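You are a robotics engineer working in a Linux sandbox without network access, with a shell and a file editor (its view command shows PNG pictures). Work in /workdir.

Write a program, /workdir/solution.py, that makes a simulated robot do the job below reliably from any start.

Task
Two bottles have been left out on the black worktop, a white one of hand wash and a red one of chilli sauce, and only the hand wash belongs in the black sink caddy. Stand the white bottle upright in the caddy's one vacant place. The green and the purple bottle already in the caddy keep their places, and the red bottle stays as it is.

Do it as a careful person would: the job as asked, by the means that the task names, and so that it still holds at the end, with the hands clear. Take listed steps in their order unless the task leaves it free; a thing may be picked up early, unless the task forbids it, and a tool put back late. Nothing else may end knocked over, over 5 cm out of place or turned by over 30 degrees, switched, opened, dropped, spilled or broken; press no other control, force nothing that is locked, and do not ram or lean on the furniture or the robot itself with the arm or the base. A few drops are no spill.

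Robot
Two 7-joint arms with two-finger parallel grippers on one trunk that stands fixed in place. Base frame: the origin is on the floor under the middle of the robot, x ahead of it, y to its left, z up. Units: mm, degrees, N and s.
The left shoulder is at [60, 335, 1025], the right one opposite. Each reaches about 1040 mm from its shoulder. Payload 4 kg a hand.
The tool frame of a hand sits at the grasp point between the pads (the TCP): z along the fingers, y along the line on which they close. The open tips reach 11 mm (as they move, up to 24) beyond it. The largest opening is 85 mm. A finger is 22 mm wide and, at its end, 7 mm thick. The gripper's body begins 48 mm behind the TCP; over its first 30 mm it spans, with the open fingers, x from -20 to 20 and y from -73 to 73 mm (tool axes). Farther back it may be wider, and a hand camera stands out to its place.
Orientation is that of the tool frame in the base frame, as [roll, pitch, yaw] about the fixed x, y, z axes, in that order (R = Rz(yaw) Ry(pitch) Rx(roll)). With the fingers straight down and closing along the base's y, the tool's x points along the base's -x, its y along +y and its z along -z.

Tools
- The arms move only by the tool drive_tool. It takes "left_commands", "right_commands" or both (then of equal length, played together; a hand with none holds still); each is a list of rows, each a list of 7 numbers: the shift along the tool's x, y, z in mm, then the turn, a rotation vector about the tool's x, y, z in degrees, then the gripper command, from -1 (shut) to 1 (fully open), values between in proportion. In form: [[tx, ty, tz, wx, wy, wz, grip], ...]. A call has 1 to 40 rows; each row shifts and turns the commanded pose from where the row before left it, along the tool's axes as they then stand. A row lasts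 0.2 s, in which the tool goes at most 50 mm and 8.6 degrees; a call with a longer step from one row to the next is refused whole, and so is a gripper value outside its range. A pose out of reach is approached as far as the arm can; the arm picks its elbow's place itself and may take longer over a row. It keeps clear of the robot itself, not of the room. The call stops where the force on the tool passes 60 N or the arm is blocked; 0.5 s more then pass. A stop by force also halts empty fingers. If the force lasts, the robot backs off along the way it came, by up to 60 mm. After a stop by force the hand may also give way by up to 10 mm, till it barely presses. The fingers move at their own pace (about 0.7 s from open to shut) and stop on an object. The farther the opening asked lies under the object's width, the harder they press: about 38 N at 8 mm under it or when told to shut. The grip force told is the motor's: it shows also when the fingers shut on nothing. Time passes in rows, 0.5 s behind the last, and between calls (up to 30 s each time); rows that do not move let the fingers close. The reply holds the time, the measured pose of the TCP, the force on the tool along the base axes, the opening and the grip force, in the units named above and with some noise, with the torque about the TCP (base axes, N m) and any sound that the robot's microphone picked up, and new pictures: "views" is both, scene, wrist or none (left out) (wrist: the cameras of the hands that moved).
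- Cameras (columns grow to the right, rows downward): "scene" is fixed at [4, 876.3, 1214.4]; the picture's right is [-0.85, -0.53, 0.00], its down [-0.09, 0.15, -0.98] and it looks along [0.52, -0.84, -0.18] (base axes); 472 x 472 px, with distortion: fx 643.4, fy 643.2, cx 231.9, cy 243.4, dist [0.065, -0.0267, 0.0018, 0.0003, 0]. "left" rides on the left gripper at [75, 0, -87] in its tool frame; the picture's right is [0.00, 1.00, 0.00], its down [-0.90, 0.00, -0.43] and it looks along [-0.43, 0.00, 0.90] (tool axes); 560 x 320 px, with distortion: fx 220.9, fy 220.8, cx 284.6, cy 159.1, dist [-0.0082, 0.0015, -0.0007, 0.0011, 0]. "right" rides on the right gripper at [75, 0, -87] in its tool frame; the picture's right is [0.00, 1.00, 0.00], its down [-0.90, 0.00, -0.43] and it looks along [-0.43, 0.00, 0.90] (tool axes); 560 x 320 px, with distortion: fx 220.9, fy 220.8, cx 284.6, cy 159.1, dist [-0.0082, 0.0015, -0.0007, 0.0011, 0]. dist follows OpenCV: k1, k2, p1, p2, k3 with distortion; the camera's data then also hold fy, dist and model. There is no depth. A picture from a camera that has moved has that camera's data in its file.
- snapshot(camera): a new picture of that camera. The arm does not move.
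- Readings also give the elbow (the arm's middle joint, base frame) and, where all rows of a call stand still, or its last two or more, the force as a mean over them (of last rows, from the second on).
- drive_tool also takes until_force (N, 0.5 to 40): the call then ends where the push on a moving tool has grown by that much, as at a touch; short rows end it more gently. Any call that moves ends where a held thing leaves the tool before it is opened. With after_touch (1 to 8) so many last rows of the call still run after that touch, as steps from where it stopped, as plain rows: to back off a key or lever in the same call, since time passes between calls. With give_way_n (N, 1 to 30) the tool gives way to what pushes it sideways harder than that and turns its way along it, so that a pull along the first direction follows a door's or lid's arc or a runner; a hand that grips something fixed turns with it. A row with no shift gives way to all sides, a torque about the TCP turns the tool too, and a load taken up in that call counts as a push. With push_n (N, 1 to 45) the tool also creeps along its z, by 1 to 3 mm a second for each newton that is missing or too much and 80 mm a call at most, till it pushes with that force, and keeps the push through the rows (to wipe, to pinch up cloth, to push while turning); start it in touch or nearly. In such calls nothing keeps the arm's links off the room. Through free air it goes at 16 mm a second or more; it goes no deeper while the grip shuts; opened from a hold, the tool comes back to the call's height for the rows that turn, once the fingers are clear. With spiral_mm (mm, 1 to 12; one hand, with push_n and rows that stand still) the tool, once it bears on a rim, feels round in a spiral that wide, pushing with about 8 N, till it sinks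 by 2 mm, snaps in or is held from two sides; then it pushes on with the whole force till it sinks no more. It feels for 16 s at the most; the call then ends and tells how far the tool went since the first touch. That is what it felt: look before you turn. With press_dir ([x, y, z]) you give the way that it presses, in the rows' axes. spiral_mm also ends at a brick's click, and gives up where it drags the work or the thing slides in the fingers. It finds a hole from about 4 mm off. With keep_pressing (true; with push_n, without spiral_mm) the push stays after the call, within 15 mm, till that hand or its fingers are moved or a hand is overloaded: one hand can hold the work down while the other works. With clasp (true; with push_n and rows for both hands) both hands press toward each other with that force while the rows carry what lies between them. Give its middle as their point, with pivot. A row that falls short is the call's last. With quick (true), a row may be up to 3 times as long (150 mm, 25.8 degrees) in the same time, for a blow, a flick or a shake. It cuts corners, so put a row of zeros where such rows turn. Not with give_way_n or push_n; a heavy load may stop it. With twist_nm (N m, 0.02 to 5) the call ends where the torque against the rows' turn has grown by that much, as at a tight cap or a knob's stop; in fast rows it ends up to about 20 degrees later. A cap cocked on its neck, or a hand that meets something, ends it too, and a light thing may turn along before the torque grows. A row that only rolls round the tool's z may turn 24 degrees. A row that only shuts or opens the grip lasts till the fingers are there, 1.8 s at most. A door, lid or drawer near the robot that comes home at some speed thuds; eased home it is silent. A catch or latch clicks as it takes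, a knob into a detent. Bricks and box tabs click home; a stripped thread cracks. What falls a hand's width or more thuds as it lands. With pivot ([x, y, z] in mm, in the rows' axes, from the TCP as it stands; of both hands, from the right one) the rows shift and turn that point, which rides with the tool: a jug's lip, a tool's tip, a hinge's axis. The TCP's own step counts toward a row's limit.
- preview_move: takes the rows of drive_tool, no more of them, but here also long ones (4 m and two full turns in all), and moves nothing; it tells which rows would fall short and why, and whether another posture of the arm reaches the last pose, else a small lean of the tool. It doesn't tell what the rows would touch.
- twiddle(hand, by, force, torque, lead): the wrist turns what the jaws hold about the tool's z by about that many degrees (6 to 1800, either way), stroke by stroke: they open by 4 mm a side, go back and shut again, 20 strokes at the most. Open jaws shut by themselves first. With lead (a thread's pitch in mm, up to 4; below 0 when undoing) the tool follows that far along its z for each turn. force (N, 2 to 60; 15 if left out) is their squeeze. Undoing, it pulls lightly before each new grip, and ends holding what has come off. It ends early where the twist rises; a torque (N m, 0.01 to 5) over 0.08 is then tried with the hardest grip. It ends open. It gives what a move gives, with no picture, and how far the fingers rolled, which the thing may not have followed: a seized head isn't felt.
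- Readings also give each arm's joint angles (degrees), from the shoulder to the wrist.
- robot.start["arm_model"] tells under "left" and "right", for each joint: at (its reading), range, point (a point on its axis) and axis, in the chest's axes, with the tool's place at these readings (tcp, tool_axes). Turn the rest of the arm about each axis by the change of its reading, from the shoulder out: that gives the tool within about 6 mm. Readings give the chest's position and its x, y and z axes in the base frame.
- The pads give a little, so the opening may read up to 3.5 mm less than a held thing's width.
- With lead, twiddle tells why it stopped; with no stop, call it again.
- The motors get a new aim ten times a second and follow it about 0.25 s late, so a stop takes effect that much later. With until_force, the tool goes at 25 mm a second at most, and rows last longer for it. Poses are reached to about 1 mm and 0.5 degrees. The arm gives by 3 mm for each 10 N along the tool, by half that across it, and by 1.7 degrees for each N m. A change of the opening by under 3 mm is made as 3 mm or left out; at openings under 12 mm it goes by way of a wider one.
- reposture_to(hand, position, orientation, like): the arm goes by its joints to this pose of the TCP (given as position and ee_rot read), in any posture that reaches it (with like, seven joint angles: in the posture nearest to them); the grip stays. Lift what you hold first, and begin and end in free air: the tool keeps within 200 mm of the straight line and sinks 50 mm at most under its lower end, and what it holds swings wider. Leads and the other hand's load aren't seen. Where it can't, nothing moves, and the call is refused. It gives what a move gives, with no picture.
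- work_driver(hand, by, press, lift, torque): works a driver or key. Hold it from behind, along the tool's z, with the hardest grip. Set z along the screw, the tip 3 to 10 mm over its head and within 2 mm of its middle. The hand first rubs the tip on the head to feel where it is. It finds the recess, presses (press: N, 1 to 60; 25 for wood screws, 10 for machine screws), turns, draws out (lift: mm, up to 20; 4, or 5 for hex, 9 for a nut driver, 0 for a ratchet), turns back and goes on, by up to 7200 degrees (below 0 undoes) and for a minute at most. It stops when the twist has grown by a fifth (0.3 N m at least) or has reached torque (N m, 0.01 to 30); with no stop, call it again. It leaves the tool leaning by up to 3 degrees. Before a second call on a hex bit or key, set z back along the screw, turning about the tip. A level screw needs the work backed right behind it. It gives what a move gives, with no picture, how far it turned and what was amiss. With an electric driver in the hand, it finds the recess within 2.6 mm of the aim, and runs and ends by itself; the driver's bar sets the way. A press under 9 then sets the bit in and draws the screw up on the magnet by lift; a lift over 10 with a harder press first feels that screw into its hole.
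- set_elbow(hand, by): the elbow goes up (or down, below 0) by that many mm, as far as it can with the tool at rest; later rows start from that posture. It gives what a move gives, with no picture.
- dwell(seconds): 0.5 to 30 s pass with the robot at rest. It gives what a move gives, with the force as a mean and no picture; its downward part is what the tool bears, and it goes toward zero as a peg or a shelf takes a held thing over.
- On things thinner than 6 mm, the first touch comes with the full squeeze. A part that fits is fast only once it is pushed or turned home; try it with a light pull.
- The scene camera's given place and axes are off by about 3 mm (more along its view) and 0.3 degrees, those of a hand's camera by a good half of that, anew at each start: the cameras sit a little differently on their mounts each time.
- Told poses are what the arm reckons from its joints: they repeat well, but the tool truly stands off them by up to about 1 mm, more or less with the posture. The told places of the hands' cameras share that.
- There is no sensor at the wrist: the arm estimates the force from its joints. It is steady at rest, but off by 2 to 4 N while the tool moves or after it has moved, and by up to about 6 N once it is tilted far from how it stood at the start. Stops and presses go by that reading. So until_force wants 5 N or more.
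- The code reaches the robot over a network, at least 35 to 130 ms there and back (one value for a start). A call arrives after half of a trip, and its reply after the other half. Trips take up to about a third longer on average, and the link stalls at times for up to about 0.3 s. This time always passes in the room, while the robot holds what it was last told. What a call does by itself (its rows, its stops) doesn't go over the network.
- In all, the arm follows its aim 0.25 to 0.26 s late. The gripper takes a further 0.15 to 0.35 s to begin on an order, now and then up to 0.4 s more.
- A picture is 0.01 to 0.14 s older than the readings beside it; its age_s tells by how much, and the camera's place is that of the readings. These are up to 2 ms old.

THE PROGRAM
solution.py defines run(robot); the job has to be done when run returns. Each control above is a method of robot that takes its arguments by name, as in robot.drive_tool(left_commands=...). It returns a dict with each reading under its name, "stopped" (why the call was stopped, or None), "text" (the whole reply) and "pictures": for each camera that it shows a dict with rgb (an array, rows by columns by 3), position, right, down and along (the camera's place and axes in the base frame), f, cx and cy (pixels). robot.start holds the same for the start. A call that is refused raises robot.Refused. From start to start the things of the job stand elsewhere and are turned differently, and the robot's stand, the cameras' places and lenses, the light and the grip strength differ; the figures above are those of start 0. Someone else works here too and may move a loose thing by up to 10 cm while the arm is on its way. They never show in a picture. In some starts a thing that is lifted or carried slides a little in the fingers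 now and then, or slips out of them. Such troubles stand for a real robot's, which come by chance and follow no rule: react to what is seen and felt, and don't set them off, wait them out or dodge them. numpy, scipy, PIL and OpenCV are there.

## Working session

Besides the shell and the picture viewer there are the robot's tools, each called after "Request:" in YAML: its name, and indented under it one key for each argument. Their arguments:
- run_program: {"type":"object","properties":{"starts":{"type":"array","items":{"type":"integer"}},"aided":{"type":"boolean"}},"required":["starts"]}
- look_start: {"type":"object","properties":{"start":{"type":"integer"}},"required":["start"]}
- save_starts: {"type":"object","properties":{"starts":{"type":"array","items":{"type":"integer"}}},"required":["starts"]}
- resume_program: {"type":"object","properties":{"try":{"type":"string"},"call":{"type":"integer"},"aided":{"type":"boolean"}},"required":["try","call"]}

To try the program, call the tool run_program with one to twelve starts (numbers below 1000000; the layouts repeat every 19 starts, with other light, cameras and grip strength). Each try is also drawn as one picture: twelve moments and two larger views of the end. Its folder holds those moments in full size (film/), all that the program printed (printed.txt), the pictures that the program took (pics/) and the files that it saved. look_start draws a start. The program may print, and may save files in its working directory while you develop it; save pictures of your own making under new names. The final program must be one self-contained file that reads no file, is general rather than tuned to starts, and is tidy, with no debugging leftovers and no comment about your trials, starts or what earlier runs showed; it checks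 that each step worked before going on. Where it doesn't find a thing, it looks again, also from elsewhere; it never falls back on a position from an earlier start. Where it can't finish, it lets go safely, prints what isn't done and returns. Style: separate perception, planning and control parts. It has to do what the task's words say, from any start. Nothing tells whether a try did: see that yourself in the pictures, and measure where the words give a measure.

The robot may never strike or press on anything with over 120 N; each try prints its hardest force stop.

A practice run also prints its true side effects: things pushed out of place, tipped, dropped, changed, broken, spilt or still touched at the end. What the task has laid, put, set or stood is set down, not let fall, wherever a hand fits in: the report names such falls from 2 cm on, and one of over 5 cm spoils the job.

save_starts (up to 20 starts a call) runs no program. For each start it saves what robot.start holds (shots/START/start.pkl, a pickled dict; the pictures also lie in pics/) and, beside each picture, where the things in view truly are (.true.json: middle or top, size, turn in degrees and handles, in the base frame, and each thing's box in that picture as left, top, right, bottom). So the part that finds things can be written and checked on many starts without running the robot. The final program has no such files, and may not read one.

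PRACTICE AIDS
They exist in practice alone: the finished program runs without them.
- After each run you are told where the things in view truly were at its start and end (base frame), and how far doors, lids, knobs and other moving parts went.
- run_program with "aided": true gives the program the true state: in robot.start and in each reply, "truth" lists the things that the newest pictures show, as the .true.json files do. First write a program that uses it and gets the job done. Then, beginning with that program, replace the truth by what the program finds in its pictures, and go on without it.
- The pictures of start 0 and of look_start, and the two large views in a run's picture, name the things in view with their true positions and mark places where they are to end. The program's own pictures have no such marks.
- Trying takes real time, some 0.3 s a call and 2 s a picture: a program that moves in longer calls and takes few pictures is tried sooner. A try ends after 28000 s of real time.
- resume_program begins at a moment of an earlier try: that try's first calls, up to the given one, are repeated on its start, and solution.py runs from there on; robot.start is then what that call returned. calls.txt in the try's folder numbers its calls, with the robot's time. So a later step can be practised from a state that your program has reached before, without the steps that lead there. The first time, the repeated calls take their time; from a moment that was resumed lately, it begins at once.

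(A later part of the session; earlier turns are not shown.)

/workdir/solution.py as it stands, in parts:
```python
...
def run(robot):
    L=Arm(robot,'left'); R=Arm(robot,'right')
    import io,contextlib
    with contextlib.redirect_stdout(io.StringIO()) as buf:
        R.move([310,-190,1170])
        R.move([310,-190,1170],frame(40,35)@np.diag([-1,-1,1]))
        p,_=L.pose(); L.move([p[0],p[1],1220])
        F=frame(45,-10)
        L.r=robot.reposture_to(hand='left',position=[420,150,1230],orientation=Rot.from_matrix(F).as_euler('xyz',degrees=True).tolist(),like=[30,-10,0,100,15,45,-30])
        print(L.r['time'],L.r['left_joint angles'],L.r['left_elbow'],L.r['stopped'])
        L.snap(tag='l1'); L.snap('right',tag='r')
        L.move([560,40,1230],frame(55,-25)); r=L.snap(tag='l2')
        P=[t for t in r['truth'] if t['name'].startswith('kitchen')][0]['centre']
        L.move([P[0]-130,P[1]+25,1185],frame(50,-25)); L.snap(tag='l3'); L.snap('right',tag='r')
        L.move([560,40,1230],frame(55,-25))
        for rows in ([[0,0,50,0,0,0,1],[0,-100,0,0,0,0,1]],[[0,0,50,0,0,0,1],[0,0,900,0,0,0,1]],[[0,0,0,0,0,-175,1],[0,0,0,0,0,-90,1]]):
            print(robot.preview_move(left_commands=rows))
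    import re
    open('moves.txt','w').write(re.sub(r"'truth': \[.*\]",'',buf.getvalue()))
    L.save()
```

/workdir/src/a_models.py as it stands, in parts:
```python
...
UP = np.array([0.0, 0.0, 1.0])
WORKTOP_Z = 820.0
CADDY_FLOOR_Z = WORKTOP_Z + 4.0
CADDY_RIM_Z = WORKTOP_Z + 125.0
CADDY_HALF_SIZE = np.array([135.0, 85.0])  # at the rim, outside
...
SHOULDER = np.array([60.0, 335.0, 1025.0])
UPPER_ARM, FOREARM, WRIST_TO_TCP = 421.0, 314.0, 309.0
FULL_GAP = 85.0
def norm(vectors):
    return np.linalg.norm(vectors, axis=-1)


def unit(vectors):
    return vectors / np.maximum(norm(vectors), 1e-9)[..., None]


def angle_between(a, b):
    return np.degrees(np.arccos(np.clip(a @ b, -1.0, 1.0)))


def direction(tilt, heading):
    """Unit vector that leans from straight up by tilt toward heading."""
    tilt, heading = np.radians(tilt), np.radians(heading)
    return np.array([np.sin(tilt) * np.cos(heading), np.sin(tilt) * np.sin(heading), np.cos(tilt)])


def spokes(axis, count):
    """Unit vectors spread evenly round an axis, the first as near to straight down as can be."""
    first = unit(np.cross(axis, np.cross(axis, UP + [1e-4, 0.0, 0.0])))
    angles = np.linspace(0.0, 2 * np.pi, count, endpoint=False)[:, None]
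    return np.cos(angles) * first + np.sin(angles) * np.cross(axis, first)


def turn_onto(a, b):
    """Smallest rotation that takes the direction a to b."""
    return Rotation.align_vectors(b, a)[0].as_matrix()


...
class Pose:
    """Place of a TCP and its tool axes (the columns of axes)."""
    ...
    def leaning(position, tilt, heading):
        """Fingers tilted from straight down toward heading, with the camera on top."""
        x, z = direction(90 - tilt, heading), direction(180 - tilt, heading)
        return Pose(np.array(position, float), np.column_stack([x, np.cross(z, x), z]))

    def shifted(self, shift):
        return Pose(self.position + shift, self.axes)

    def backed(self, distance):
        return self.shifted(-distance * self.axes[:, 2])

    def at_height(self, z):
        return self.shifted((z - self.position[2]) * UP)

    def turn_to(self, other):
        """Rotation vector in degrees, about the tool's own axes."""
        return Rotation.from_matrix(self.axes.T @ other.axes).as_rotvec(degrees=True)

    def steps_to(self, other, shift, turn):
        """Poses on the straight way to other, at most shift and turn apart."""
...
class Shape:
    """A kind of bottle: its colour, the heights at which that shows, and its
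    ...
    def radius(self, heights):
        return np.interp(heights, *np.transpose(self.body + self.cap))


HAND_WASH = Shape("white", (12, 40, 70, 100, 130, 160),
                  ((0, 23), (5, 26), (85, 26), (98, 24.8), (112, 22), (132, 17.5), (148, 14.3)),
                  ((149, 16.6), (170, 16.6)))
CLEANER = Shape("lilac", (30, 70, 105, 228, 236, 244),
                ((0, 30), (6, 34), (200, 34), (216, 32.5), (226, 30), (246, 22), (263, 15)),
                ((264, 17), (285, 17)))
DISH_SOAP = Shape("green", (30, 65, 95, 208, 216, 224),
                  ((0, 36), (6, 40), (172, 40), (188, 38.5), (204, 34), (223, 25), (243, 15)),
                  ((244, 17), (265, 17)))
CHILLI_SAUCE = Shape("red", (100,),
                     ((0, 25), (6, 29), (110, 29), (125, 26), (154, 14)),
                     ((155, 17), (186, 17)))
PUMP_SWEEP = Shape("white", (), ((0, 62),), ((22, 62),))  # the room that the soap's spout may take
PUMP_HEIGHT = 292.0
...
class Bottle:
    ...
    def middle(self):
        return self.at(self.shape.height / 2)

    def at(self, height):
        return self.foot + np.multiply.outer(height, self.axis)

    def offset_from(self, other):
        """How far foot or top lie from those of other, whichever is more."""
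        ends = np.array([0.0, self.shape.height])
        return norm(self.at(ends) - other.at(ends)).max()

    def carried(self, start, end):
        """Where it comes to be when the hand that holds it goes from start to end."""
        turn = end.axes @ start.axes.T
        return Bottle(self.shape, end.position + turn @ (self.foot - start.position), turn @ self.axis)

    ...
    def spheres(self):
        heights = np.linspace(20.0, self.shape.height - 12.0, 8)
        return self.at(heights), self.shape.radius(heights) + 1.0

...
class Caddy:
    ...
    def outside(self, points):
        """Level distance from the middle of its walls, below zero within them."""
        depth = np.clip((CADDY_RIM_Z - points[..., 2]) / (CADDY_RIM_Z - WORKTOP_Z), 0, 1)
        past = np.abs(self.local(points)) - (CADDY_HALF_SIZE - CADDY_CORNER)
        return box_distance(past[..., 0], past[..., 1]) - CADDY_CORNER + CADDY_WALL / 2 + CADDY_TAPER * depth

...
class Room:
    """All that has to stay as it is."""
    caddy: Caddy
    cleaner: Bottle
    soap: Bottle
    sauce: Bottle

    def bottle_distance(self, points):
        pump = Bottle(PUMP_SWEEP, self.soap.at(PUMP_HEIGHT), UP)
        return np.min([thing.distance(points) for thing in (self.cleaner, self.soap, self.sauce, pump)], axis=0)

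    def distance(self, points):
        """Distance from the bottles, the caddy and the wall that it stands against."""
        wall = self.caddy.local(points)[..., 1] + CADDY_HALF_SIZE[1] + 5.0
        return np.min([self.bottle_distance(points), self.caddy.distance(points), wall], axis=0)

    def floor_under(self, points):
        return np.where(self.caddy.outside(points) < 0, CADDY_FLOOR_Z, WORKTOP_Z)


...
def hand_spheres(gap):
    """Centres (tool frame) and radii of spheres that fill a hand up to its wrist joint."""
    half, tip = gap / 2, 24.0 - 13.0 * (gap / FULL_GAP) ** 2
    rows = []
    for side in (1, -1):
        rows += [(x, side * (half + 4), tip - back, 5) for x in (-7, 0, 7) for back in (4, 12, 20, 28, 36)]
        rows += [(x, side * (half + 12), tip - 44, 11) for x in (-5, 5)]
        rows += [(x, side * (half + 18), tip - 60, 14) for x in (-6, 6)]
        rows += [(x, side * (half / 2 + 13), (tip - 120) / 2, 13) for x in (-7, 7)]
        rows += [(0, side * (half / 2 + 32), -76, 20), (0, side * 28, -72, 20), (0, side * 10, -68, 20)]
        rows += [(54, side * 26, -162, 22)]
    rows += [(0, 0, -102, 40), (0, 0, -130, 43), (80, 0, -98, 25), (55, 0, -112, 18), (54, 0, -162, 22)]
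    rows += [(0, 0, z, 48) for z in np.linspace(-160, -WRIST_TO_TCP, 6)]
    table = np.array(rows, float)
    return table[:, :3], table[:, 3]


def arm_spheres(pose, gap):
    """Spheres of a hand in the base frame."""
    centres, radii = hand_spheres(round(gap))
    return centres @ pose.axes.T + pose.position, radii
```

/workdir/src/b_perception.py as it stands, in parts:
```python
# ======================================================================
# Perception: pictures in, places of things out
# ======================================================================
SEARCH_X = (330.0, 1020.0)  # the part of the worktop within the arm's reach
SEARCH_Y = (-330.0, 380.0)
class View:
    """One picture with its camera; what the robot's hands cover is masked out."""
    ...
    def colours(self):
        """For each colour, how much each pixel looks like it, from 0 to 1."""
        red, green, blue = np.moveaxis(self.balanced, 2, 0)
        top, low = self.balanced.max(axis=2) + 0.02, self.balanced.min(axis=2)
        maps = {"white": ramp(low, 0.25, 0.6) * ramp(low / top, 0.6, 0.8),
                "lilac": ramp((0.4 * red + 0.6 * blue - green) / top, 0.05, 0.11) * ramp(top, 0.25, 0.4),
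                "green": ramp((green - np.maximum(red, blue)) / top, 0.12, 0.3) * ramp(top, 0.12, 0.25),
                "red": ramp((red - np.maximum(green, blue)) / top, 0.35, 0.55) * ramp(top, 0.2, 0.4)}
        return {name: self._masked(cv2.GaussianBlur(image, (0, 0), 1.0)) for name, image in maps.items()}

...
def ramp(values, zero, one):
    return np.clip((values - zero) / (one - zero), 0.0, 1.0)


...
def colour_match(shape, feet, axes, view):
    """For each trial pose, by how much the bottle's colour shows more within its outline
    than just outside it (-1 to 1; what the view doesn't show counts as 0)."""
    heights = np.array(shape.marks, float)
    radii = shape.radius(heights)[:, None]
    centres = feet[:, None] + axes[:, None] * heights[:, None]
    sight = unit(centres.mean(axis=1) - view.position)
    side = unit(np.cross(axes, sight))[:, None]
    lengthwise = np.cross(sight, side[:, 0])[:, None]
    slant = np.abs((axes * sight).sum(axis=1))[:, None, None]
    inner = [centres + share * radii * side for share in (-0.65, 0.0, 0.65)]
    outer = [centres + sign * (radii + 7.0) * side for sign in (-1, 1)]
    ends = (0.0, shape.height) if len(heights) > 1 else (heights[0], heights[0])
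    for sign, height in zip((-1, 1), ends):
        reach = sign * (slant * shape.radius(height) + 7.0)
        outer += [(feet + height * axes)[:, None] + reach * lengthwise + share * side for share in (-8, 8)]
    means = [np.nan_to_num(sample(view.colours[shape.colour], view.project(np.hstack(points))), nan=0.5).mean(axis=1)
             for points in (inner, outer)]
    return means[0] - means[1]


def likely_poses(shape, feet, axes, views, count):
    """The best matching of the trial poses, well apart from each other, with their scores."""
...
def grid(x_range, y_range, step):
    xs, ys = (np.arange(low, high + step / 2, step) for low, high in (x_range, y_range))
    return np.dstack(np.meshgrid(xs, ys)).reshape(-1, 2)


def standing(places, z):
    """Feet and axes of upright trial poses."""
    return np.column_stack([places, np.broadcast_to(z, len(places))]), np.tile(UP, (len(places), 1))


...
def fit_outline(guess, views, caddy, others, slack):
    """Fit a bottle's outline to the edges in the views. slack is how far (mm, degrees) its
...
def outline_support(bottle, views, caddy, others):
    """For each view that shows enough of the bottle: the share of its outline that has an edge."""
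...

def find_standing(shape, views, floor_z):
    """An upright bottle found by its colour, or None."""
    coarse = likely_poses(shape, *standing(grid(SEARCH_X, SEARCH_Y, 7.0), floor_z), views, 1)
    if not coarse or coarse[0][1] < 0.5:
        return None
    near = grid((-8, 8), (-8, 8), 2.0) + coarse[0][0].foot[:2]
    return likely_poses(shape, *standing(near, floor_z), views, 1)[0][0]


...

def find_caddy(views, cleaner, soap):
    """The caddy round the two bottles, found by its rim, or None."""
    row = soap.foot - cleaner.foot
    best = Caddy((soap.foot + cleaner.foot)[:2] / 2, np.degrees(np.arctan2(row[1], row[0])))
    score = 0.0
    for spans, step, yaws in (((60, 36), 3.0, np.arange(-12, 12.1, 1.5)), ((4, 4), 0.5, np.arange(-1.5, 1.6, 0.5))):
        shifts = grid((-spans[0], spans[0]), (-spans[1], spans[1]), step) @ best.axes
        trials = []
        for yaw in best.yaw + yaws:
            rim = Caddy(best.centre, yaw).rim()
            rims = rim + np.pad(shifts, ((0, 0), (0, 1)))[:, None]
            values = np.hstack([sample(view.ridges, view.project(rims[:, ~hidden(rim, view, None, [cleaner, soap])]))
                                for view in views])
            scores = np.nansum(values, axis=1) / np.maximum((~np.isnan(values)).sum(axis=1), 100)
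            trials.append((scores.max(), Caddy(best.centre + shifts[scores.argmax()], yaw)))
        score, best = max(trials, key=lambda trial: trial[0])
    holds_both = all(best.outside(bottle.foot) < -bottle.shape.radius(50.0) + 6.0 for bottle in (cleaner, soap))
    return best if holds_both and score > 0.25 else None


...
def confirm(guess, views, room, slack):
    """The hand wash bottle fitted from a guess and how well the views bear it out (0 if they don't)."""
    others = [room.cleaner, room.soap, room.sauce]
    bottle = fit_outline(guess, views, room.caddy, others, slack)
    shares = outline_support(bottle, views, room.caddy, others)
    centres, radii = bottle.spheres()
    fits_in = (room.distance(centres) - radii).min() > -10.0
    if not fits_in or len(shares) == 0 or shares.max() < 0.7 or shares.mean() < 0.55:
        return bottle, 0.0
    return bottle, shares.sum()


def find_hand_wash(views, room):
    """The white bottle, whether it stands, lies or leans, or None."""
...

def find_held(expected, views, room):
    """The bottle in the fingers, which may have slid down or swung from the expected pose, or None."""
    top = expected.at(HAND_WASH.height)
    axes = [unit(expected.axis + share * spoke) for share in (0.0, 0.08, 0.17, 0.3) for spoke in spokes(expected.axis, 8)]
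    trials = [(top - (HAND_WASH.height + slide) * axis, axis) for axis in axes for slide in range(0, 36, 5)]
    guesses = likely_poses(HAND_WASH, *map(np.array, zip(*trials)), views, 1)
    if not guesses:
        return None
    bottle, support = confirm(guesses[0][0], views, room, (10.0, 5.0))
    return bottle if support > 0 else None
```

View /workdir/dev/g.png

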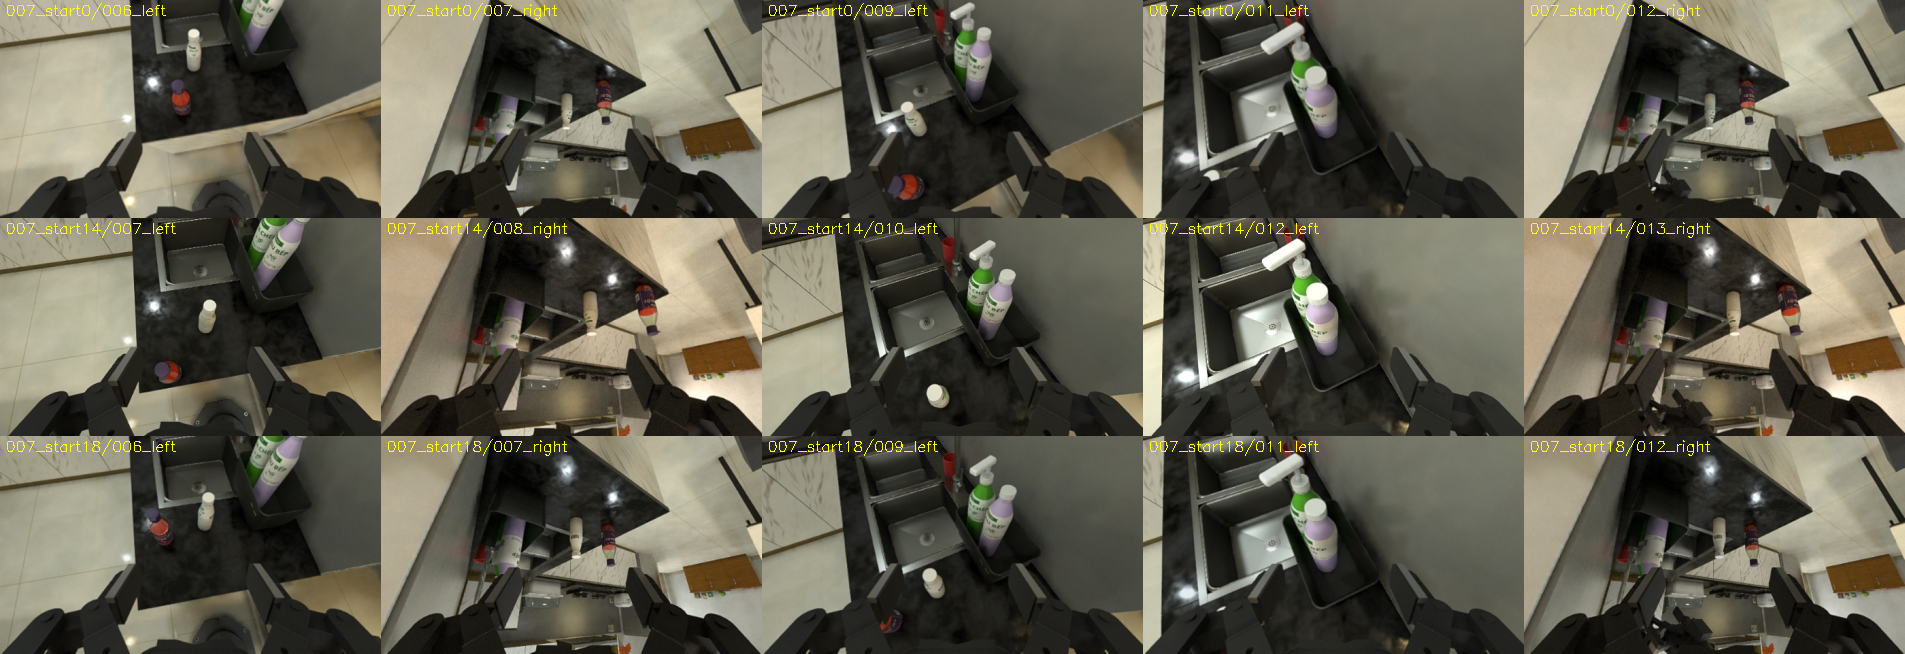

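```bash
cd /workdir; python3 - <<'E'
import re
a=open('src/a_models.py').read()
a=a.replace('''CHILLI_SAUCE = Shape("red", (100,),''','''CHILLI_SAUCE = Shape("red or violet", (15, 40, 65, 90, 100, 172),''')
a=a.replace('''    cleaner: Bottle
    soap: Bottle
    sauce: Bottle

    def bottle_distance(self, points):
        pump = Bottle(PUMP_SWEEP, self.soap.at(PUMP_HEIGHT), UP)
        return np.min([thing.distance(points) for thing in (self.cleaner, self.soap, self.sauce, pump)], axis=0)

    def distance(self, points):
        """Distance from the bottles, the caddy and the wall that it stands against."""
        wall = self.caddy.local(points)[..., 1] + CADDY_HALF_SIZE[1] + 5.0
        return np.min([self.bottle_distance(points), self.caddy.distance(points), wall], axis=0)
''','''    cleaner: Bottle
    soap: Bottle
    sauce: Bottle | None

    @property
    def bottles(self):
        return [bottle for bottle in (self.cleaner, self.soap, self.sauce) if bottle is not None]

    def distance(self, points):
        """Distance from the bottles, the caddy and the wall that it stands against."""
        things = [*self.bottles, Bottle(PUMP_SWEEP, self.soap.at(PUMP_HEIGHT), UP), self.caddy]
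        wall = self.caddy.local(points)[..., 1] + CADDY_HALF_SIZE[1] + 15.0
        return np.min([wall] + [thing.distance(points) for thing in things], axis=0)
''')
a=a.replace("rows += [(0, side * (half / 2 + 32), -76, 20), (0, side * 28, -72, 20), (0, side * 10, -68, 20)]",
"rows += [(0, side * (half / 2 + 32), -76, 20), (0, side * 28, -72, 20)]\n        rows += [(x, side * 11, -62, 14) for x in (-7, 7)]")
open('src/a_models.py','w').write(a)
b=open('src/b_perception.py').read()
b=b.replace('''        maps = {"white": ramp(low, 0.25, 0.6) * ramp(low / top, 0.6, 0.8),
                "lilac": ramp((0.4 * red + 0.6 * blue - green) / top, 0.05, 0.11) * ramp(top, 0.25, 0.4),
                "green": ramp((green - np.maximum(red, blue)) / top, 0.12, 0.3) * ramp(top, 0.12, 0.25),
                "red": ramp((red - np.maximum(green, blue)) / top, 0.35, 0.55) * ramp(top, 0.2, 0.4)}
''','''        purplish = (0.4 * red + 0.6 * blue - green) / top
        sauce = ramp((red - np.maximum(green, blue)) / top, 0.35, 0.55) * ramp(top, 0.15, 0.3)
        maps = {"white": ramp(low, 0.25, 0.6) * ramp(low / top, 0.6, 0.8),
                "lilac": ramp(purplish, 0.05, 0.11) * ramp(top, 0.25, 0.4),
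                "green": ramp((green - np.maximum(red, blue)) / top, 0.12, 0.3) * ramp(top, 0.12, 0.25),
                "red or violet": np.maximum(sauce, ramp(purplish, 0.08, 0.18) * ramp(top, 0.08, 0.16))}
''')
b=b.replace('''    ends = (0.0, shape.height) if len(heights) > 1 else (heights[0], heights[0])
    for sign, height in zip((-1, 1), ends):
''','''    for sign, height in ((-1, 0.0), (1, shape.height)):
''')
i=b.index('def find_standing'); j=b.index('def find_caddy(')
b=b[:i]+'''def find_standing(shape, views, places, floor_z):
    """An upright bottle found by its colour near one of the places, or None."""
    coarse = likely_poses(shape, *standing(places, floor_z), views, 1)
    if not coarse or coarse[0][1] < 0.35:
        return None
    near = grid((-8, 8), (-8, 8), 2.0) + coarse[0][0].foot[:2]
    return likely_poses(shape, *standing(near, floor_z), views, 1)[0][0]


def find_sauce(views, caddy):
    places = grid(SEARCH_X, SEARCH_Y, 7.0)
    beside_caddy = caddy.outside(standing(places, WORKTOP_Z)[0]) > 25.0
    return find_standing(CHILLI_SAUCE, views, places[beside_caddy], WORKTOP_Z)


def find_caddy_bottles(views):
    """The purple and the green bottle, or None."""
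    soap = find_standing(DISH_SOAP, views, grid(SEARCH_X, SEARCH_Y, 7.0), CADDY_FLOOR_Z)
    if soap is None:
        return None
    around = grid((-200, 200), (-200, 200), 6.0)
    neighbours = around[(norm(around) > 55.0) & (norm(around) < 200.0)] + soap.foot[:2]
    cleaner = find_standing(CLEANER, views, neighbours, CADDY_FLOOR_Z)
    if cleaner is None:
        return None
    cleaner = fit_outline(cleaner, views, None, [], (0.5, 0.1))
    soap = fit_outline(soap, views, None, [cleaner], (0.5, 0.1))
    borne_out = outline_support(cleaner, views, None, [soap]).max(initial=0.0) > 0.6
    return (cleaner, soap) if borne_out else None


'''+b[j:]
b=b.replace('''    others = [room.cleaner, room.soap, room.sauce]
    bottle = fit_outline(guess, views, room.caddy, others, slack)
    shares = outline_support(bottle, views, room.caddy, others)
''','''    bottle = fit_outline(guess, views, room.caddy, room.bottles, slack)
    shares = outline_support(bottle, views, room.caddy, room.bottles)
''')
i=b.index('def find_held')
b=b[:i]+'''def find_held(expected, views, room):
    """The bottle in the fingers, which may have slid or swung from the expected pose, or None."""
    top = expected.at(HAND_WASH.height)
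    axes = [expected.axis] + [unit(expected.axis + lean * spoke)
                              for lean in (0.1, 0.2, 0.35, 0.5, 0.7) for spoke in spokes(expected.axis, 12)]
    trials = [(top - (HAND_WASH.height + slide) * axis, axis) for axis in axes for slide in range(0, 36, 7)]
    guesses = [expected] + [guess for guess, _ in likely_poses(HAND_WASH, *map(np.array, zip(*trials)), views, 2)]
    results = [confirm(guess, views, room, (10.0, 4.0)) for guess in guesses]
    bottle, support = max(results, key=lambda result: result[1])
    return bottle if support > 0 else None


'''
open('src/b_perception.py','w').write(b)
E
cat > src/c_planning.py <<'E'
# ======================================================================
# Planning: where the bottle goes, how it is held and which way the hand takes
# ======================================================================

LEAST_ROOM = 6.0  # kept between the hand and anything else
GOOD_ROOM = 30.0  # more than this earns a pose nothing
STANDOFF = 60.0  # the hand closes in on the bottle, and leaves it, from this far back
HOVER = 40.0  # a carried bottle stays this high: more than it can slide in the fingers
UPRIGHT = 5.0  # degrees of tilt within which a bottle counts as standing


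@dataclass(frozen=True)
class Hold:
    """A way to hold the bottle."""
    height: float  # of the TCP on the bottle's axis
    gap: float  # opening of the fingers before and after
    tilts: tuple  # angles between fingers and axis, best first
    camera_sides: tuple  # 1: the camera lies toward the cap, -1: toward the foot

    @property
    def width(self):
        return 2 * HAND_WASH.radius(self.height)


BY_CAP = Hold(151.0, 58.0, (55, 45, 65, 35, 25), (1,))
BY_BODY = Hold(72.0, 80.0, (75, 85, 65, 95, 105, 115), (1, -1))


@dataclass(frozen=True)
class Plan:
    bottle: Bottle
    goal: Bottle
    hold: Hold
    approach: list  # of poses; ends at the standoff before the grasp
    grasp: Pose
    carry: list  # of poses; ends above the place
    place: Pose


def vacant_place(room):
    """The bottle standing where the caddy has most room for it, or None."""
    caddy = room.caddy
    across = np.mean([caddy.local(bottle.foot)[1] for bottle in (room.cleaner, room.soap)]) / 2
    along = np.arange(-110.0, 111.0)
    feet, _ = standing(caddy.centre + np.column_stack([along, np.full(len(along), across)]) @ caddy.axes,
                       CADDY_FLOOR_Z)
    spare = room.distance(feet + 10.0 * UP) - HAND_WASH.radius(10.0)
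    return Bottle(HAND_WASH, feet[spare.argmax()], UP) if spare.max() > 4.0 else None


def stands_in(bottle, place, room):
    return bottle.tilt < UPRIGHT and room.caddy.outside(bottle.foot) < 0 and norm(bottle.foot - place.foot) < 25.0


def settled(bottle, room):
    """A bottle that was seen nearly upright on a floor, set exactly so; it keeps the place of its cap."""
    floor = room.floor_under(bottle.foot)
    if bottle.tilt > UPRIGHT or abs(bottle.foot[2] - floor) > 8.0:
        return bottle
    return Bottle(HAND_WASH, np.append(bottle.at(BY_CAP.height)[:2], floor), UP)


def clearance(poses, gap, room, load=None):
    """For each pose, the room between the left hand and the things around it; below zero where
    it would touch the worktop or be out of reach. load: spheres that ride along (tool frame)."""
    positions, axes = np.array([pose.position for pose in poses]), np.array([pose.axes for pose in poses])
    local, radii = hand_spheres(round(gap))
    if load is not None:
        local, radii = np.vstack([local, load[0]]), np.append(radii, load[1])
    wrists = positions - WRIST_TO_TCP * axes[:, :, 2]
    forearms = wrists[:, None] + unit(elbows(wrists) - wrists)[:, None] * np.array([[70.0], [150.0]])
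    centres = np.hstack([positions[:, None] + np.einsum("pij,sj->psi", axes, local), forearms])
    radii = np.append(radii, [55.0, 65.0])
    span = norm(wrists - SHOULDER)
    possible = ((centres[..., 2] - radii).min(axis=1) > WORKTOP_Z + 2.0) & (span > 270.0) & (span < 720.0)
    return np.where(possible, (room.distance(centres) - radii).min(axis=1), -100.0)


def elbows(wrists):
    """Where the elbow is, when raised, for these places of the wrist."""
    span, toward = norm(wrists - SHOULDER)[:, None], unit(wrists - SHOULDER)
    along = np.clip((UPPER_ARM ** 2 - FOREARM ** 2 + span ** 2) / (2 * span), -UPPER_ARM, UPPER_ARM)
    return SHOULDER + along * toward + np.sqrt(UPPER_ARM ** 2 - along ** 2) * unit(UP - toward * toward[:, 2:])


def awkwardness(pose):
    """Degrees by which a pose differs from the easy one that leans away from the shoulder."""
    outward = pose.position - SHOULDER
    return norm(pose.turn_to(Pose.leaning(pose.position, 55, np.degrees(np.arctan2(outward[1], outward[0])))))


def hover_height(bottle, room):
    """How far to lift a bottle so that it hangs free of the worktop and of the caddy beside it."""
    centres, radii = bottle.spheres()
    at_caddy = (room.caddy.outside(centres) - radii).min() < 8.0
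    return (CADDY_RIM_Z if at_caddy else WORKTOP_Z) + HOVER - max(bottle.foot[2] - 26.0 * norm(bottle.axis[:2]), WORKTOP_Z)


def ranked(poses, bottle, gap, room):
    """Those poses at a bottle that the hand can come to, leave and lift from, best first."""
    lift = max(hover_height(bottle, room), HOVER) * UP
    stages = [stage for pose in poses for stage in (
        pose, pose.backed(STANDOFF / 2), pose.backed(STANDOFF), pose.shifted(lift / 2), pose.shifted(lift))]
    rooms = clearance(stages, gap, room).reshape(len(poses), -1).min(axis=1)
    costs = {index: 0.2 * awkwardness(pose) - min(spare, GOOD_ROOM)
             for index, (pose, spare) in enumerate(zip(poses, rooms)) if spare > LEAST_ROOM}
    return [poses[index] for index in sorted(costs, key=costs.get)]


def grasps(bottle, hold, tilt, side, room):
    """Poses round the bottle that hold it in this way, best first."""
    poses, cos, sin = [], np.cos(np.radians(tilt)), np.sin(np.radians(tilt))
    for spoke in spokes(bottle.axis, 36):
        x, z = side * (cos * spoke + sin * bottle.axis), sin * spoke - cos * bottle.axis
        poses.append(Pose(bottle.at(hold.height), np.column_stack([x, np.cross(z, x), z])))
    centres, radii = arm_spheres(poses[0], hold.gap)
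    return ranked(poses, bottle, hold.gap, room) if (bottle.distance(centres) - radii).min() > 3.0 else []


def placing(pose, bottle, goal, spin=0.0):
    """The pose of the hand that brings the bottle it holds to the goal, turned by spin about its axis."""
    turn = Rotation.from_rotvec(spin * goal.axis, degrees=True).as_matrix() @ turn_onto(bottle.axis, goal.axis)
    return Pose(goal.foot + turn @ (pose.position - bottle.foot), turn @ pose.axes)


def placings(pose, bottle, goal, gap, room):
    return ranked([placing(pose, bottle, goal, spin) for spin in range(0, 360, 10)], goal, gap, room)


def load_spheres(pose, bottle):
    """The held bottle as spheres in the tool frame, with the room that it takes if it slides."""
    centres, radii = bottle.spheres()
    centres = np.vstack([centres, bottle.at(-5.0)])
    return (centres - pose.position) @ pose.axes, np.append(radii, radii[0])


def route(start, end, gap, room, load=None):
    """The shortest of a few ways from start to end that leaves good room, else the one that
    leaves most; None if all are too tight."""
    def length(way):
        return norm(np.diff([pose.position for pose in way], axis=0)).sum()

    ways, aside = [], np.append(room.caddy.axes[1], 0.0)
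    for first, last, out in product((0, 60, 125, 200), (0, 60, 125, 200), (0, 90)):
        above = end.shifted(last * UP)
        ways.append([start, start.shifted(first * UP), above.shifted(out * aside), above, end])
    wanted = min(GOOD_ROOM - 5.0, clearance([start, end], gap, room, load).min() - 2.0)
    best_room, best_way = min(LEAST_ROOM, wanted), None
    for way in sorted(ways, key=length):
        poses = [pose for a, b in zip(way, way[1:]) for pose in a.steps_to(b, 15.0, 6.0)]
        spare = clearance(poses, gap, room, load).min()
        if spare > max(best_room, 0.0):
            best_room, best_way = spare, [b for a, b in zip(way, way[1:]) if norm(b.position - a.position) > 0.1]
            if spare > wanted:
                break
    return best_way


def worktop_spots(bottle, room, trodden):
    """Free places on the worktop near a bottle, roomiest first. They lie between places where
    things were seen to rest, so that there is worktop under them."""
    ends = [room.caddy.centre + [side * 110.0, 60.0] @ room.caddy.axes for side in (-1, 1)]
    anchors = [min(ends, key=lambda end: norm(end - SHOULDER[:2])), *trodden]
    anchors += [] if room.sauce is None else [room.sauce.foot[:2]]
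    here = bottle.middle[:2]
    places = np.array([here + share * ((a + b) / 2 - here) for a, b in product(anchors, repeat=2) for share in (0.3, 0.6, 0.9)])
    feet, _ = standing(places, WORKTOP_Z)
    spare = np.where(room.caddy.outside(feet) > 0, room.distance(feet + 100.0 * UP), 0.0)
    spots = []
    for index in np.argsort(0.1 * norm(places - here) - np.minimum(spare, 130.0)):
        if spare[index] > 60.0 and all(norm(feet[index] - spot) > 45.0 for spot in spots):
            spots.append(feet[index])
    return spots[:4]


def aims(bottle, place, room, trodden):
    """Pairs of a hold and goals, in the order in which they are worth trying: straight into the
    caddy, else stood on the worktop, else laid there so that it can be stood up next."""
    if bottle.tilt < 70.0:
        yield BY_CAP, [place]
    spots = worktop_spots(bottle, room, trodden)
    for hold in (BY_BODY, BY_CAP) if bottle.tilt > 45.0 else (BY_CAP, BY_BODY):
        yield hold, [Bottle(HAND_WASH, spot, UP) for spot in spots]
    if bottle.tilt > 45.0:
        axes = sorted((direction(90, heading) for heading in range(0, 360, 30)),
                      key=lambda axis: abs(angle_between(axis, unit(SHOULDER - bottle.middle)) - 75.0))[:4]
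        laid = [Bottle(HAND_WASH, spot + 26.0 * UP - BY_BODY.height * axis, axis) for spot in spots for axis in axes]
        yield BY_BODY, [goal for goal in laid if goal.offset_from(bottle) > 40.0
                        and (room.distance(goal.spheres()[0]) - goal.spheres()[1]).min() > 20.0]


def plans(start, bottle, place, room, trodden):
    """Plans that bring the bottle into the caddy or a step nearer to that, best first."""
    for hold, goals in aims(bottle, place, room, trodden):
        for tilt, side in product(hold.tilts, hold.camera_sides):
            for grasp in grasps(bottle, hold, tilt, side, room)[:2]:
                approach = route(start, grasp.backed(STANDOFF), hold.gap, room)
                if approach is not None:
                    options = (plan_carry(bottle, goal, hold, approach, grasp, room) for goal in goals)
                    yield from islice(filter(None, options), 2)


def plan_carry(bottle, goal, hold, approach, grasp, room):
    lifted = grasp.shifted(max(hover_height(bottle, room), HOVER) * UP)
    for place in placings(grasp, bottle, goal, hold.gap, room)[:2]:
        above = place.shifted(hover_height(goal, room) * UP)
        way = route(lifted, above, hold.width, room, load_spheres(grasp, bottle))
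        if way is not None:
            return Plan(bottle, goal, hold, approach, grasp, [lifted, *way], place)
    return None


E
cat > src/d_control.py <<'E'
# ======================================================================
# Control: the arms, and the job step by step
# ======================================================================

FREE_SPEED, CARRY_SPEED, CLOSE_SPEED, TOUCH_SPEED = 220.0, 120.0, 80.0, 20.0  # mm/s
FREE_TURN, CARRY_TURN = 40.0, 30.0  # degrees/s
ROW_TIME, MOST_ROWS = 0.2, 40
TOUCH_FORCE = 6.0
EMPTY_GAP = 20.0  # shut fingers that read less than this hold no bottle
MOST_ROUNDS = 14

SAFE_Z = 1220.0  # above everything on the worktop
FIRST_LOOK = Pose.leaning((420, 150, 1230), 45, -10)
FIRST_LOOK_JOINTS = [30, -10, 0, 100, 15, 45, -30]  # elbow up, wrist far from its limits
SECOND_LOOK = Pose.leaning((560, 40, 1230), 55, -25)
FURTHER_LOOKS = [Pose.leaning((500, -50, 1230), 40, -25), Pose.leaning((660, 20, 1220), 45, -20),
                 Pose.leaning((600, 200, 1220), 40, -15), Pose.leaning((440, 40, 1220), 25, -10)]
RIGHT_POST = Pose.leaning((310, -190, 1170), -40, 215)


class Setback(Exception):
    """A step didn't work, and the job goes on from a fresh look."""


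class GiveUp(Exception):
    """The job can't be finished."""


class Arm:
    def __init__(self, robot, side):
        self.robot, self.side = robot, side
        self.reading = robot.start
        self.opening = FULL_GAP

    @property
    def pose(self):
        axes = Rotation.from_euler("xyz", self.reading[f"{self.side}_ee_rot"], degrees=True).as_matrix()
        return Pose(np.array(self.reading[f"{self.side}_position"], float), axes)

    @property
    def gap(self):
        return float(self.reading[f"{self.side}_finger_gap"])

    @property
    def holds(self):
        return self.opening == 0 and self.gap > EMPTY_GAP

    def _rows(self, way, shift, turn):
        poses = [self.pose]
        for pose in way:
            poses += poses[-1].steps_to(pose, shift, turn)
        grip = 2 * self.opening / FULL_GAP - 1
        return [[*(a.axes.T @ (b.position - a.position)).tolist(), *a.turn_to(b).tolist(), grip]
                for a, b in zip(poses, poses[1:])]

    def drive(self, way, speed, turn=FREE_TURN, **options):
        """Go through the poses; returns why the robot stopped, if it did."""
        rows = self._rows(way, speed * ROW_TIME, turn * ROW_TIME)
        for first in range(0, len(rows), MOST_ROWS):
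            self.reading = self.robot.drive_tool(**{f"{self.side}_commands": rows[first:first + MOST_ROWS]}, **options)
            if self.reading["stopped"]:
                return self.reading["stopped"]
        return None

    def follow(self, way, speed=FREE_SPEED, turn=FREE_TURN):
        """Go through the poses and make sure of arriving."""
        for rest in (way, way[-1:]):
            stopped = self.drive(rest, speed, turn)
            off, askew = norm(self.pose.position - way[-1].position), norm(self.pose.turn_to(way[-1]))
            if not stopped and off < 4.0 and askew < 2.0:
                return
            if stopped or off > 25.0 or askew > 10.0:
                break
        raise Setback(f"the {self.side} hand didn't arrive ({stopped or f'{off:.0f} mm and {askew:.0f} degrees off'})")

    def can_follow(self, way):
        try:
            reply = self.robot.preview_move(**{f"{self.side}_commands": self._rows(way, 1000.0, 90.0)})
        except self.robot.Refused:
            return False
        return "every row is in reach" in reply["text"]

    def reposture(self, pose, joints):
        orientation = Rotation.from_matrix(pose.axes).as_euler("xyz", degrees=True)
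        self.reading = self.robot.reposture_to(hand=self.side, position=pose.position.tolist(),
                                               orientation=orientation.tolist(), like=joints)

    def open_to(self, opening):
        self.opening = opening
        row = [0.0] * 6 + [2 * opening / FULL_GAP - 1]
        self.reading = self.robot.drive_tool(**{f"{self.side}_commands": [row]})

    def feel_down(self, depth):
        """Go down slowly until something bears against the hand; returns whether it did."""
        return bool(self.drive([self.pose.shifted(-depth * UP)], TOUCH_SPEED, until_force=TOUCH_FORCE))


class Job:
    def __init__(self, robot):
        self.robot = robot
        self.hand, self.watcher = Arm(robot, "left"), Arm(robot, "right")
        self.room = None
        self.trodden = []  # places on the worktop where the white bottle was seen to rest

    def run(self):
        self.take_posts()
        set_down = False
        for _ in range(MOST_ROUNDS):
            try:
                bottle, place = self.survey()
                if set_down and stands_in(bottle, place, self.room):
                    return
                set_down = False
                self.move_bottle(bottle, place)
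                set_down = True
            except Setback as setback:
                print(f"Looking again: {setback}.")
                self.let_go()
        raise GiveUp("it took too many tries")

    # ---- looking

    def take_posts(self):
        self.watcher.drive([Pose(RIGHT_POST.position, self.watcher.pose.axes), RIGHT_POST], FREE_SPEED)
        self.hand.drive([self.hand.pose.at_height(SAFE_Z)], FREE_SPEED)

    def look(self, arm):
        picture = self.robot.snapshot(camera=arm.side)["pictures"][arm.side]
        return View(picture, [arm_spheres(each.pose, each.gap) for each in (self.hand, self.watcher)])

    def look_from(self, pose):
        self.hand.follow([pose])
        return self.look(self.hand)

    def go_to_first_look(self):
        """Rise, and come to the first look in the posture from which the wrist can turn both ways."""
        way = self.room and route(self.hand.pose, FIRST_LOOK, self.hand.gap, self.room)
        self.hand.opening = self.hand.gap
        if way and self.hand.can_follow(way):
            self.hand.follow(way)
        elif self.hand.pose.position[2] < SAFE_Z - 10.0:
            self.hand.drive([self.hand.pose.at_height(SAFE_Z)], FREE_SPEED)
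        self.hand.open_to(FULL_GAP)
        joints = np.array(self.hand.reading["left_joint angles"])
        if np.abs(joints - FIRST_LOOK_JOINTS).max() > 60.0:
            self.hand.reposture(FIRST_LOOK, FIRST_LOOK_JOINTS)

    def survey(self):
        """Find all things afresh; returns the white bottle and its place in the caddy."""
        self.go_to_first_look()
        views = [self.look_from(FIRST_LOOK), self.look_from(SECOND_LOOK)]
        caddy_view, missing = None, ""
        for further in [*FURTHER_LOOKS, None]:
            pair = find_caddy_bottles(views + ([caddy_view] if caddy_view else []))
            if pair and caddy_view is None:
                caddy_view = self.look_from(Pose.leaning(np.append(pair[0].foot[:2] + [-130, 25], 1190), 50, -25))
                pair = find_caddy_bottles(views + [caddy_view])
            caddy = pair and find_caddy(views[1:] + [caddy_view], *pair)
            missing = "the caddy with its two bottles"
            if caddy:
                latest = views[-3:] + [caddy_view, self.look(self.watcher)]
                self.room = Room(caddy, *pair, find_sauce(latest, caddy))
                bottle, place = find_hand_wash(latest, self.room), vacant_place(self.room)
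                if bottle and place and (self.room.sauce or further is None):
                    return settled(bottle, self.room), place
                missing = "the white bottle" if place else "a vacant place in the caddy"
            if further is not None:
                views.append(self.look_from(further))
        raise GiveUp(f"{missing} wasn't found from any side")

    # ---- moving the bottle

    def move_bottle(self, bottle, place):
        if self.room.caddy.outside(bottle.middle) > 0 and bottle.middle[2] < CADDY_RIM_Z:
            self.trodden = self.trodden[:1] + [bottle.middle[:2]]
        plan = self.choose_plan(bottle, place)
        bottle, grasp = self.pick_up(plan)
        try:
            place = self.carry(plan, bottle, grasp)
        except Setback:
            if not self.hand.holds:
                raise Setback("the bottle slipped out of the fingers") from None
            self.put_back(plan, grasp)
            raise
        self.set_down(place, plan.hold)

    def choose_plan(self, bottle, place):
        for plan in islice(plans(self.hand.pose, bottle, place, self.room, self.trodden), 60):
            if self.hand.can_follow([*plan.approach, plan.grasp, *plan.carry, plan.place, plan.place.backed(STANDOFF)]):
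                return plan
        raise GiveUp("the hand can't get at the white bottle where it is")

    def pick_up(self, plan):
        """Close in on the bottle, looking again on the way, and grip it; returns bottle and grasp as they then are."""
        self.hand.opening = plan.hold.gap
        self.hand.follow(plan.approach)
        bottle, grasp = self.look_again(plan, plan.bottle, plan.grasp, 12.0)
        self.hand.follow([grasp.backed(STANDOFF / 2), grasp], CLOSE_SPEED)
        bottle, grasp = self.look_again(plan, bottle, grasp, 7.0)
        if norm(self.hand.pose.position - grasp.position) > 2.0:
            self.hand.follow([grasp], CLOSE_SPEED)
        self.hand.open_to(0.0)
        if abs(self.hand.gap - plan.hold.width) > 6.0:
            self.release(plan.hold)
            raise Setback("the fingers didn't close on the bottle as meant")
        return bottle, self.hand.pose

    def look_again(self, plan, bottle, grasp, tolerance):
        """Make sure that the bottles are still where they were; returns bottle and grasp, refined."""
        views = [self.look(self.hand), self.look(self.watcher)]
        seen, support = confirm(bottle, views, self.room, (2.0, 2.0))
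        seen = settled(seen, self.room)
        shift = (seen.at(plan.hold.height) - grasp.position) * ([1, 1, 0] if bottle.tilt > 80.0 else 1)
        self.room = replace(self.room, sauce=find_sauce(views, self.room.caddy) or self.room.sauce)
        trouble = None
        if support == 0 or norm(shift) > tolerance:
            trouble = "the white bottle isn't where it was"
        elif clearance([grasp], plan.hold.gap, self.room)[0] < 0:
            trouble = "the red bottle is in the hand's way"
        if trouble:
            self.hand.follow([grasp.backed(STANDOFF)], CLOSE_SPEED)
            raise Setback(trouble)
        return replace(bottle, foot=bottle.foot + shift), grasp.shifted(shift)

    def carry(self, plan, bottle, grasp):
        """Bring the bottle to hang above its goal; returns the pose in which the hand sets it down."""
        place = placing(grasp, bottle, plan.goal, spin_between(grasp, bottle, plan))
        lifted = grasp.at_height(plan.carry[0].position[2])
        hover = hover_height(plan.goal, self.room) * UP
        way = route(lifted, place.shifted(hover), plan.hold.width, self.room, load_spheres(grasp, bottle))
        if way is None:
            raise Setback("the way for the bottle isn't free")
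        self.hand.follow([lifted, *way], CARRY_SPEED, CARRY_TURN)
        if not self.hand.holds:
            raise Setback("the fingers are empty")
        pose = self.hand.pose
        expected = bottle.carried(grasp, pose)
        held = find_held(expected, [self.look(self.hand), self.look(self.watcher)], self.room) or expected
        if angle_between(held.axis, plan.goal.axis) < 3.0:
            held = replace(held, foot=held.middle - HAND_WASH.height / 2 * expected.axis, axis=expected.axis)
        place = placing(pose, held, plan.goal)
        if clearance([place], plan.hold.gap, self.room)[0] < 2.0:
            options = placings(pose, held, plan.goal, plan.hold.gap, self.room)
            if not options:
                raise Setback("the bottle has swung too far in the fingers")
            place = options[0]
        above = place.at_height(max(pose.position[2], place.position[2] + hover[2] - 25.0))
        self.hand.follow([above, place.shifted(slide_room(place, plan) * UP)], CARRY_SPEED, CARRY_TURN)
        return place

    def set_down(self, place, hold):
        """Lower the bottle until the floor bears it, then let go and leave."""
        for _ in range(4):
            before = self.hand.pose.position[2]
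            touched = self.hand.feel_down(max(before - place.position[2], 0.0) + 12.0)
            now = self.hand.pose.position[2]
            if not self.hand.holds:
                raise Setback("the bottle slipped out of the fingers")
            if touched and (now - place.position[2] < 4.0 or before - now < 2.0):
                self.release(hold)
                return
            if not touched:
                break
        raise Setback("the bottle didn't meet the floor where it should")

    def release(self, hold):
        self.hand.open_to(hold.gap)
        if self.hand.gap < hold.width + 8.0:
            self.hand.open_to(hold.gap)
        self.hand.follow([self.hand.pose.backed(STANDOFF)], CLOSE_SPEED)

    def put_back(self, plan, grasp):
        """Return the held bottle to where it was taken."""
        lifted = grasp.at_height(plan.carry[0].position[2])
        way = route(self.hand.pose, lifted, plan.hold.width, self.room, load_spheres(grasp, plan.bottle))
        if way is not None:
            self.hand.follow(way, CARRY_SPEED, CARRY_TURN)
            self.set_down(grasp, plan.hold)

    def let_go(self):
        """If the hand still holds the bottle, lower it until it rests, and open."""
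        if self.hand.holds:
            self.hand.feel_down(self.hand.pose.position[2] - WORKTOP_Z - 20.0)
            self.hand.open_to(min(self.hand.gap + 25.0, FULL_GAP))
            self.hand.drive([self.hand.pose.backed(STANDOFF)], CLOSE_SPEED)


def spin_between(grasp, bottle, plan):
    """The spin about the goal's axis that brings a grasp to the planned way of placing."""
    unspun = placing(grasp, bottle, plan.goal)
    return Rotation.from_matrix(plan.place.axes @ unspun.axes.T).as_rotvec(degrees=True) @ plan.goal.axis


def slide_room(place, plan):
    """How far the bottle can still slide before it is out of the fingers."""
    held_at = (place.position - plan.goal.foot) @ plan.goal.axis
    return np.clip(HAND_WASH.height + 15.0 - held_at, 10.0, HOVER - 5.0)


def run(robot):
    job = Job(robot)
    try:
        job.run()
        print("Done: the hand wash stands in the caddy.")
    except (GiveUp, Setback, robot.Refused) as reason:
        job.let_go()
        print(f"Not done: the hand wash doesn't stand in the caddy, because {reason}.")
    job.hand.drive([job.hand.pose.at_height(SAFE_Z)], FREE_SPEED)
E
cat > dev/hook.py <<'E'


# ---- development logging
import pickle as _pk, time as _tm, traceback as _tb
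_LOG=[]; _TXT=[]
_run=run
class _Proxy:
    def __init__(s,r): s._r=r; s.start=r.start; s.Refused=r.Refused; s.truth=None; s.t=0
    def __getattr__(s,n):
        f=getattr(s._r,n)
        def g(**k):
            r=f(**k); s.truth=r.get('truth',s.truth)
            w=[t for t in (s.truth or []) if t['name']=='hand wash bottle']
            w=(w[0]['centre'],w[0]['tilt']) if w else ''
            if 'left_position' in r:
                s.t=r['time']; side='right' if 'right_commands' in k else 'left'
                _TXT.append(f"{r['time']:.1f} {n} {side} {r[side+'_position']} {r[side+'_ee_rot']} gap {r[side+'_finger_gap']} Fz {r[side+'_ft_force'][2]} q {np.round(r[side+'_joint angles']).astype(int).tolist()} {w} {(r['stopped'] or '')[:70]}")
            elif n=='preview_move': _TXT.append('   preview '+r['text'][:150])
            return r
        return g
def _fmt(x):
    if isinstance(x,Bottle): return f"B(mid {x.middle.round(1).tolist()} tilt {x.tilt:.1f} az {np.degrees(np.arctan2(x.axis[1],x.axis[0])):.0f})"
    if isinstance(x,Caddy): return f"C({x.centre.round(1).tolist()} {x.yaw:.1f})"
    if isinstance(x,Pose): return f"P({x.position.round().tolist()} z {x.axes[:,2].round(2).tolist()} x {x.axes[:,0].round(2).tolist()})"
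    if isinstance(x,Plan): return f"Plan(h {x.hold.height} goal {_fmt(x.goal)} grasp {_fmt(x.grasp)} place {_fmt(x.place)} carry {[p.position.round().tolist() for p in x.carry]})"
    if isinstance(x,(tuple,list)): return '('+', '.join(map(_fmt,x))+')'
    return str(x)
def _wrap(ns,name):
    f=ns[name] if isinstance(ns,dict) else getattr(ns,name)
    def g(*a,**k):
        t=_tm.process_time(); r=f(*a,**k); _TXT.append(f"   {name} [{_tm.process_time()-t:.1f}s] -> {_fmt(r)}"); return r
    ns.__setitem__(name,g) if isinstance(ns,dict) else setattr(ns,name,g)
for _n in ('find_caddy_bottles','find_caddy','find_sauce','find_hand_wash','find_held','vacant_place'): _wrap(globals(),_n)
for _n in ('choose_plan','look_again'): _wrap(Job,_n)
_look=Job.look
def _look2(s,arm):
    pic=s.robot.snapshot(camera=arm.side)["pictures"][arm.side]
    hands=[arm_spheres(e.pose,e.gap) for e in (s.hand,s.watcher)]
    import sys
    _LOG.append(dict(pic=pic,hands=hands,truth=s.robot.truth,side=arm.side,t=s.robot.t,by=sys._getframe(1).f_code.co_name,pose=(s.hand.pose.position,s.hand.pose.axes)))
    _TXT.append(f"   look {len(_LOG)-1} {arm.side}")
    return View(pic,hands)
Job.look=_look2
def run(robot):
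    p=_Proxy(robot)
    try:
        if '_prelude' in globals(): _prelude(p)
        _run(p)
    finally:
        open('trace.txt','w').write('\n'.join(_TXT)+'\n'); _pk.dump(_LOG,open('log.pkl','wb'))
E
cat > dev/build.sh <<'E'
cd /workdir; cat src/*.py > solution.py; for f in "$@"; do cat dev/$f.py >> solution.py; done; python3 -c "import ast;ast.parse(open('solution.py').read())"
E
sh dev/build.sh hook; python3 - <<'E'
exec(open('/workdir/dev/off.py').read())
print(RIGHT_POST.axes.round(2), Rotation.from_matrix(RIGHT_POST.axes).as_euler('xyz',degrees=True))
room=Room(Caddy(np.array([781.,-225]),0.),Bottle(CLEANER,np.array([778.,-215,824]),UP),Bottle(DISH_SOAP,np.array([864.,-215,824]),UP),Bottle(CHILLI_SAUCE,np.array([550.,7,820]),UP))
pl=vacant_place(room); print(pl.foot)
b=Bottle(HAND_WASH,np.array([670.,-16,820]),UP)
t=time.time()
p=next(plans(SECOND_LOOK,b,pl,room,[b.foot[:2]])); print(time.time()-t)
print(p.grasp,p.place,[q.position for q in p.carry],[q.position for q in p.approach],clearance([p.grasp,p.place],58,room))
E
```

```text
[[-0.63 -0.57  0.53]
 [-0.44  0.82  0.37]
 [-0.64  0.   -0.77]] [-180.   40. -145.]
[ 702. -220.  824.]
0.03465557098388672
Pose(position=array([670., -16., 971.]), axes=array([[ 9.96005029e-02, -9.84807753e-01,  1.42244260e-01],
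       [-5.64862521e-01, -1.73648178e-01, -8.06707284e-01],
       [ 8.19152044e-01,  1.38777878e-17, -5.73576436e-01]])) Pose(position=array([ 702., -220.,  975.]), axes=array([[ 5.64862521e-01, -1.73648178e-01,  8.06707284e-01],
       [-9.96005029e-02, -9.84807753e-01, -1.42244260e-01],
       [ 8.19152044e-01,  1.38777878e-17, -5.73576436e-01]])) [array([ 670.,  -16., 1011.]), array([ 670.,  -16., 1211.]), array([ 702., -220., 1136.])] [array([ 661.46534442,   32.40243705, 1005.41458618])] [33.92559028 21.39859762]
```

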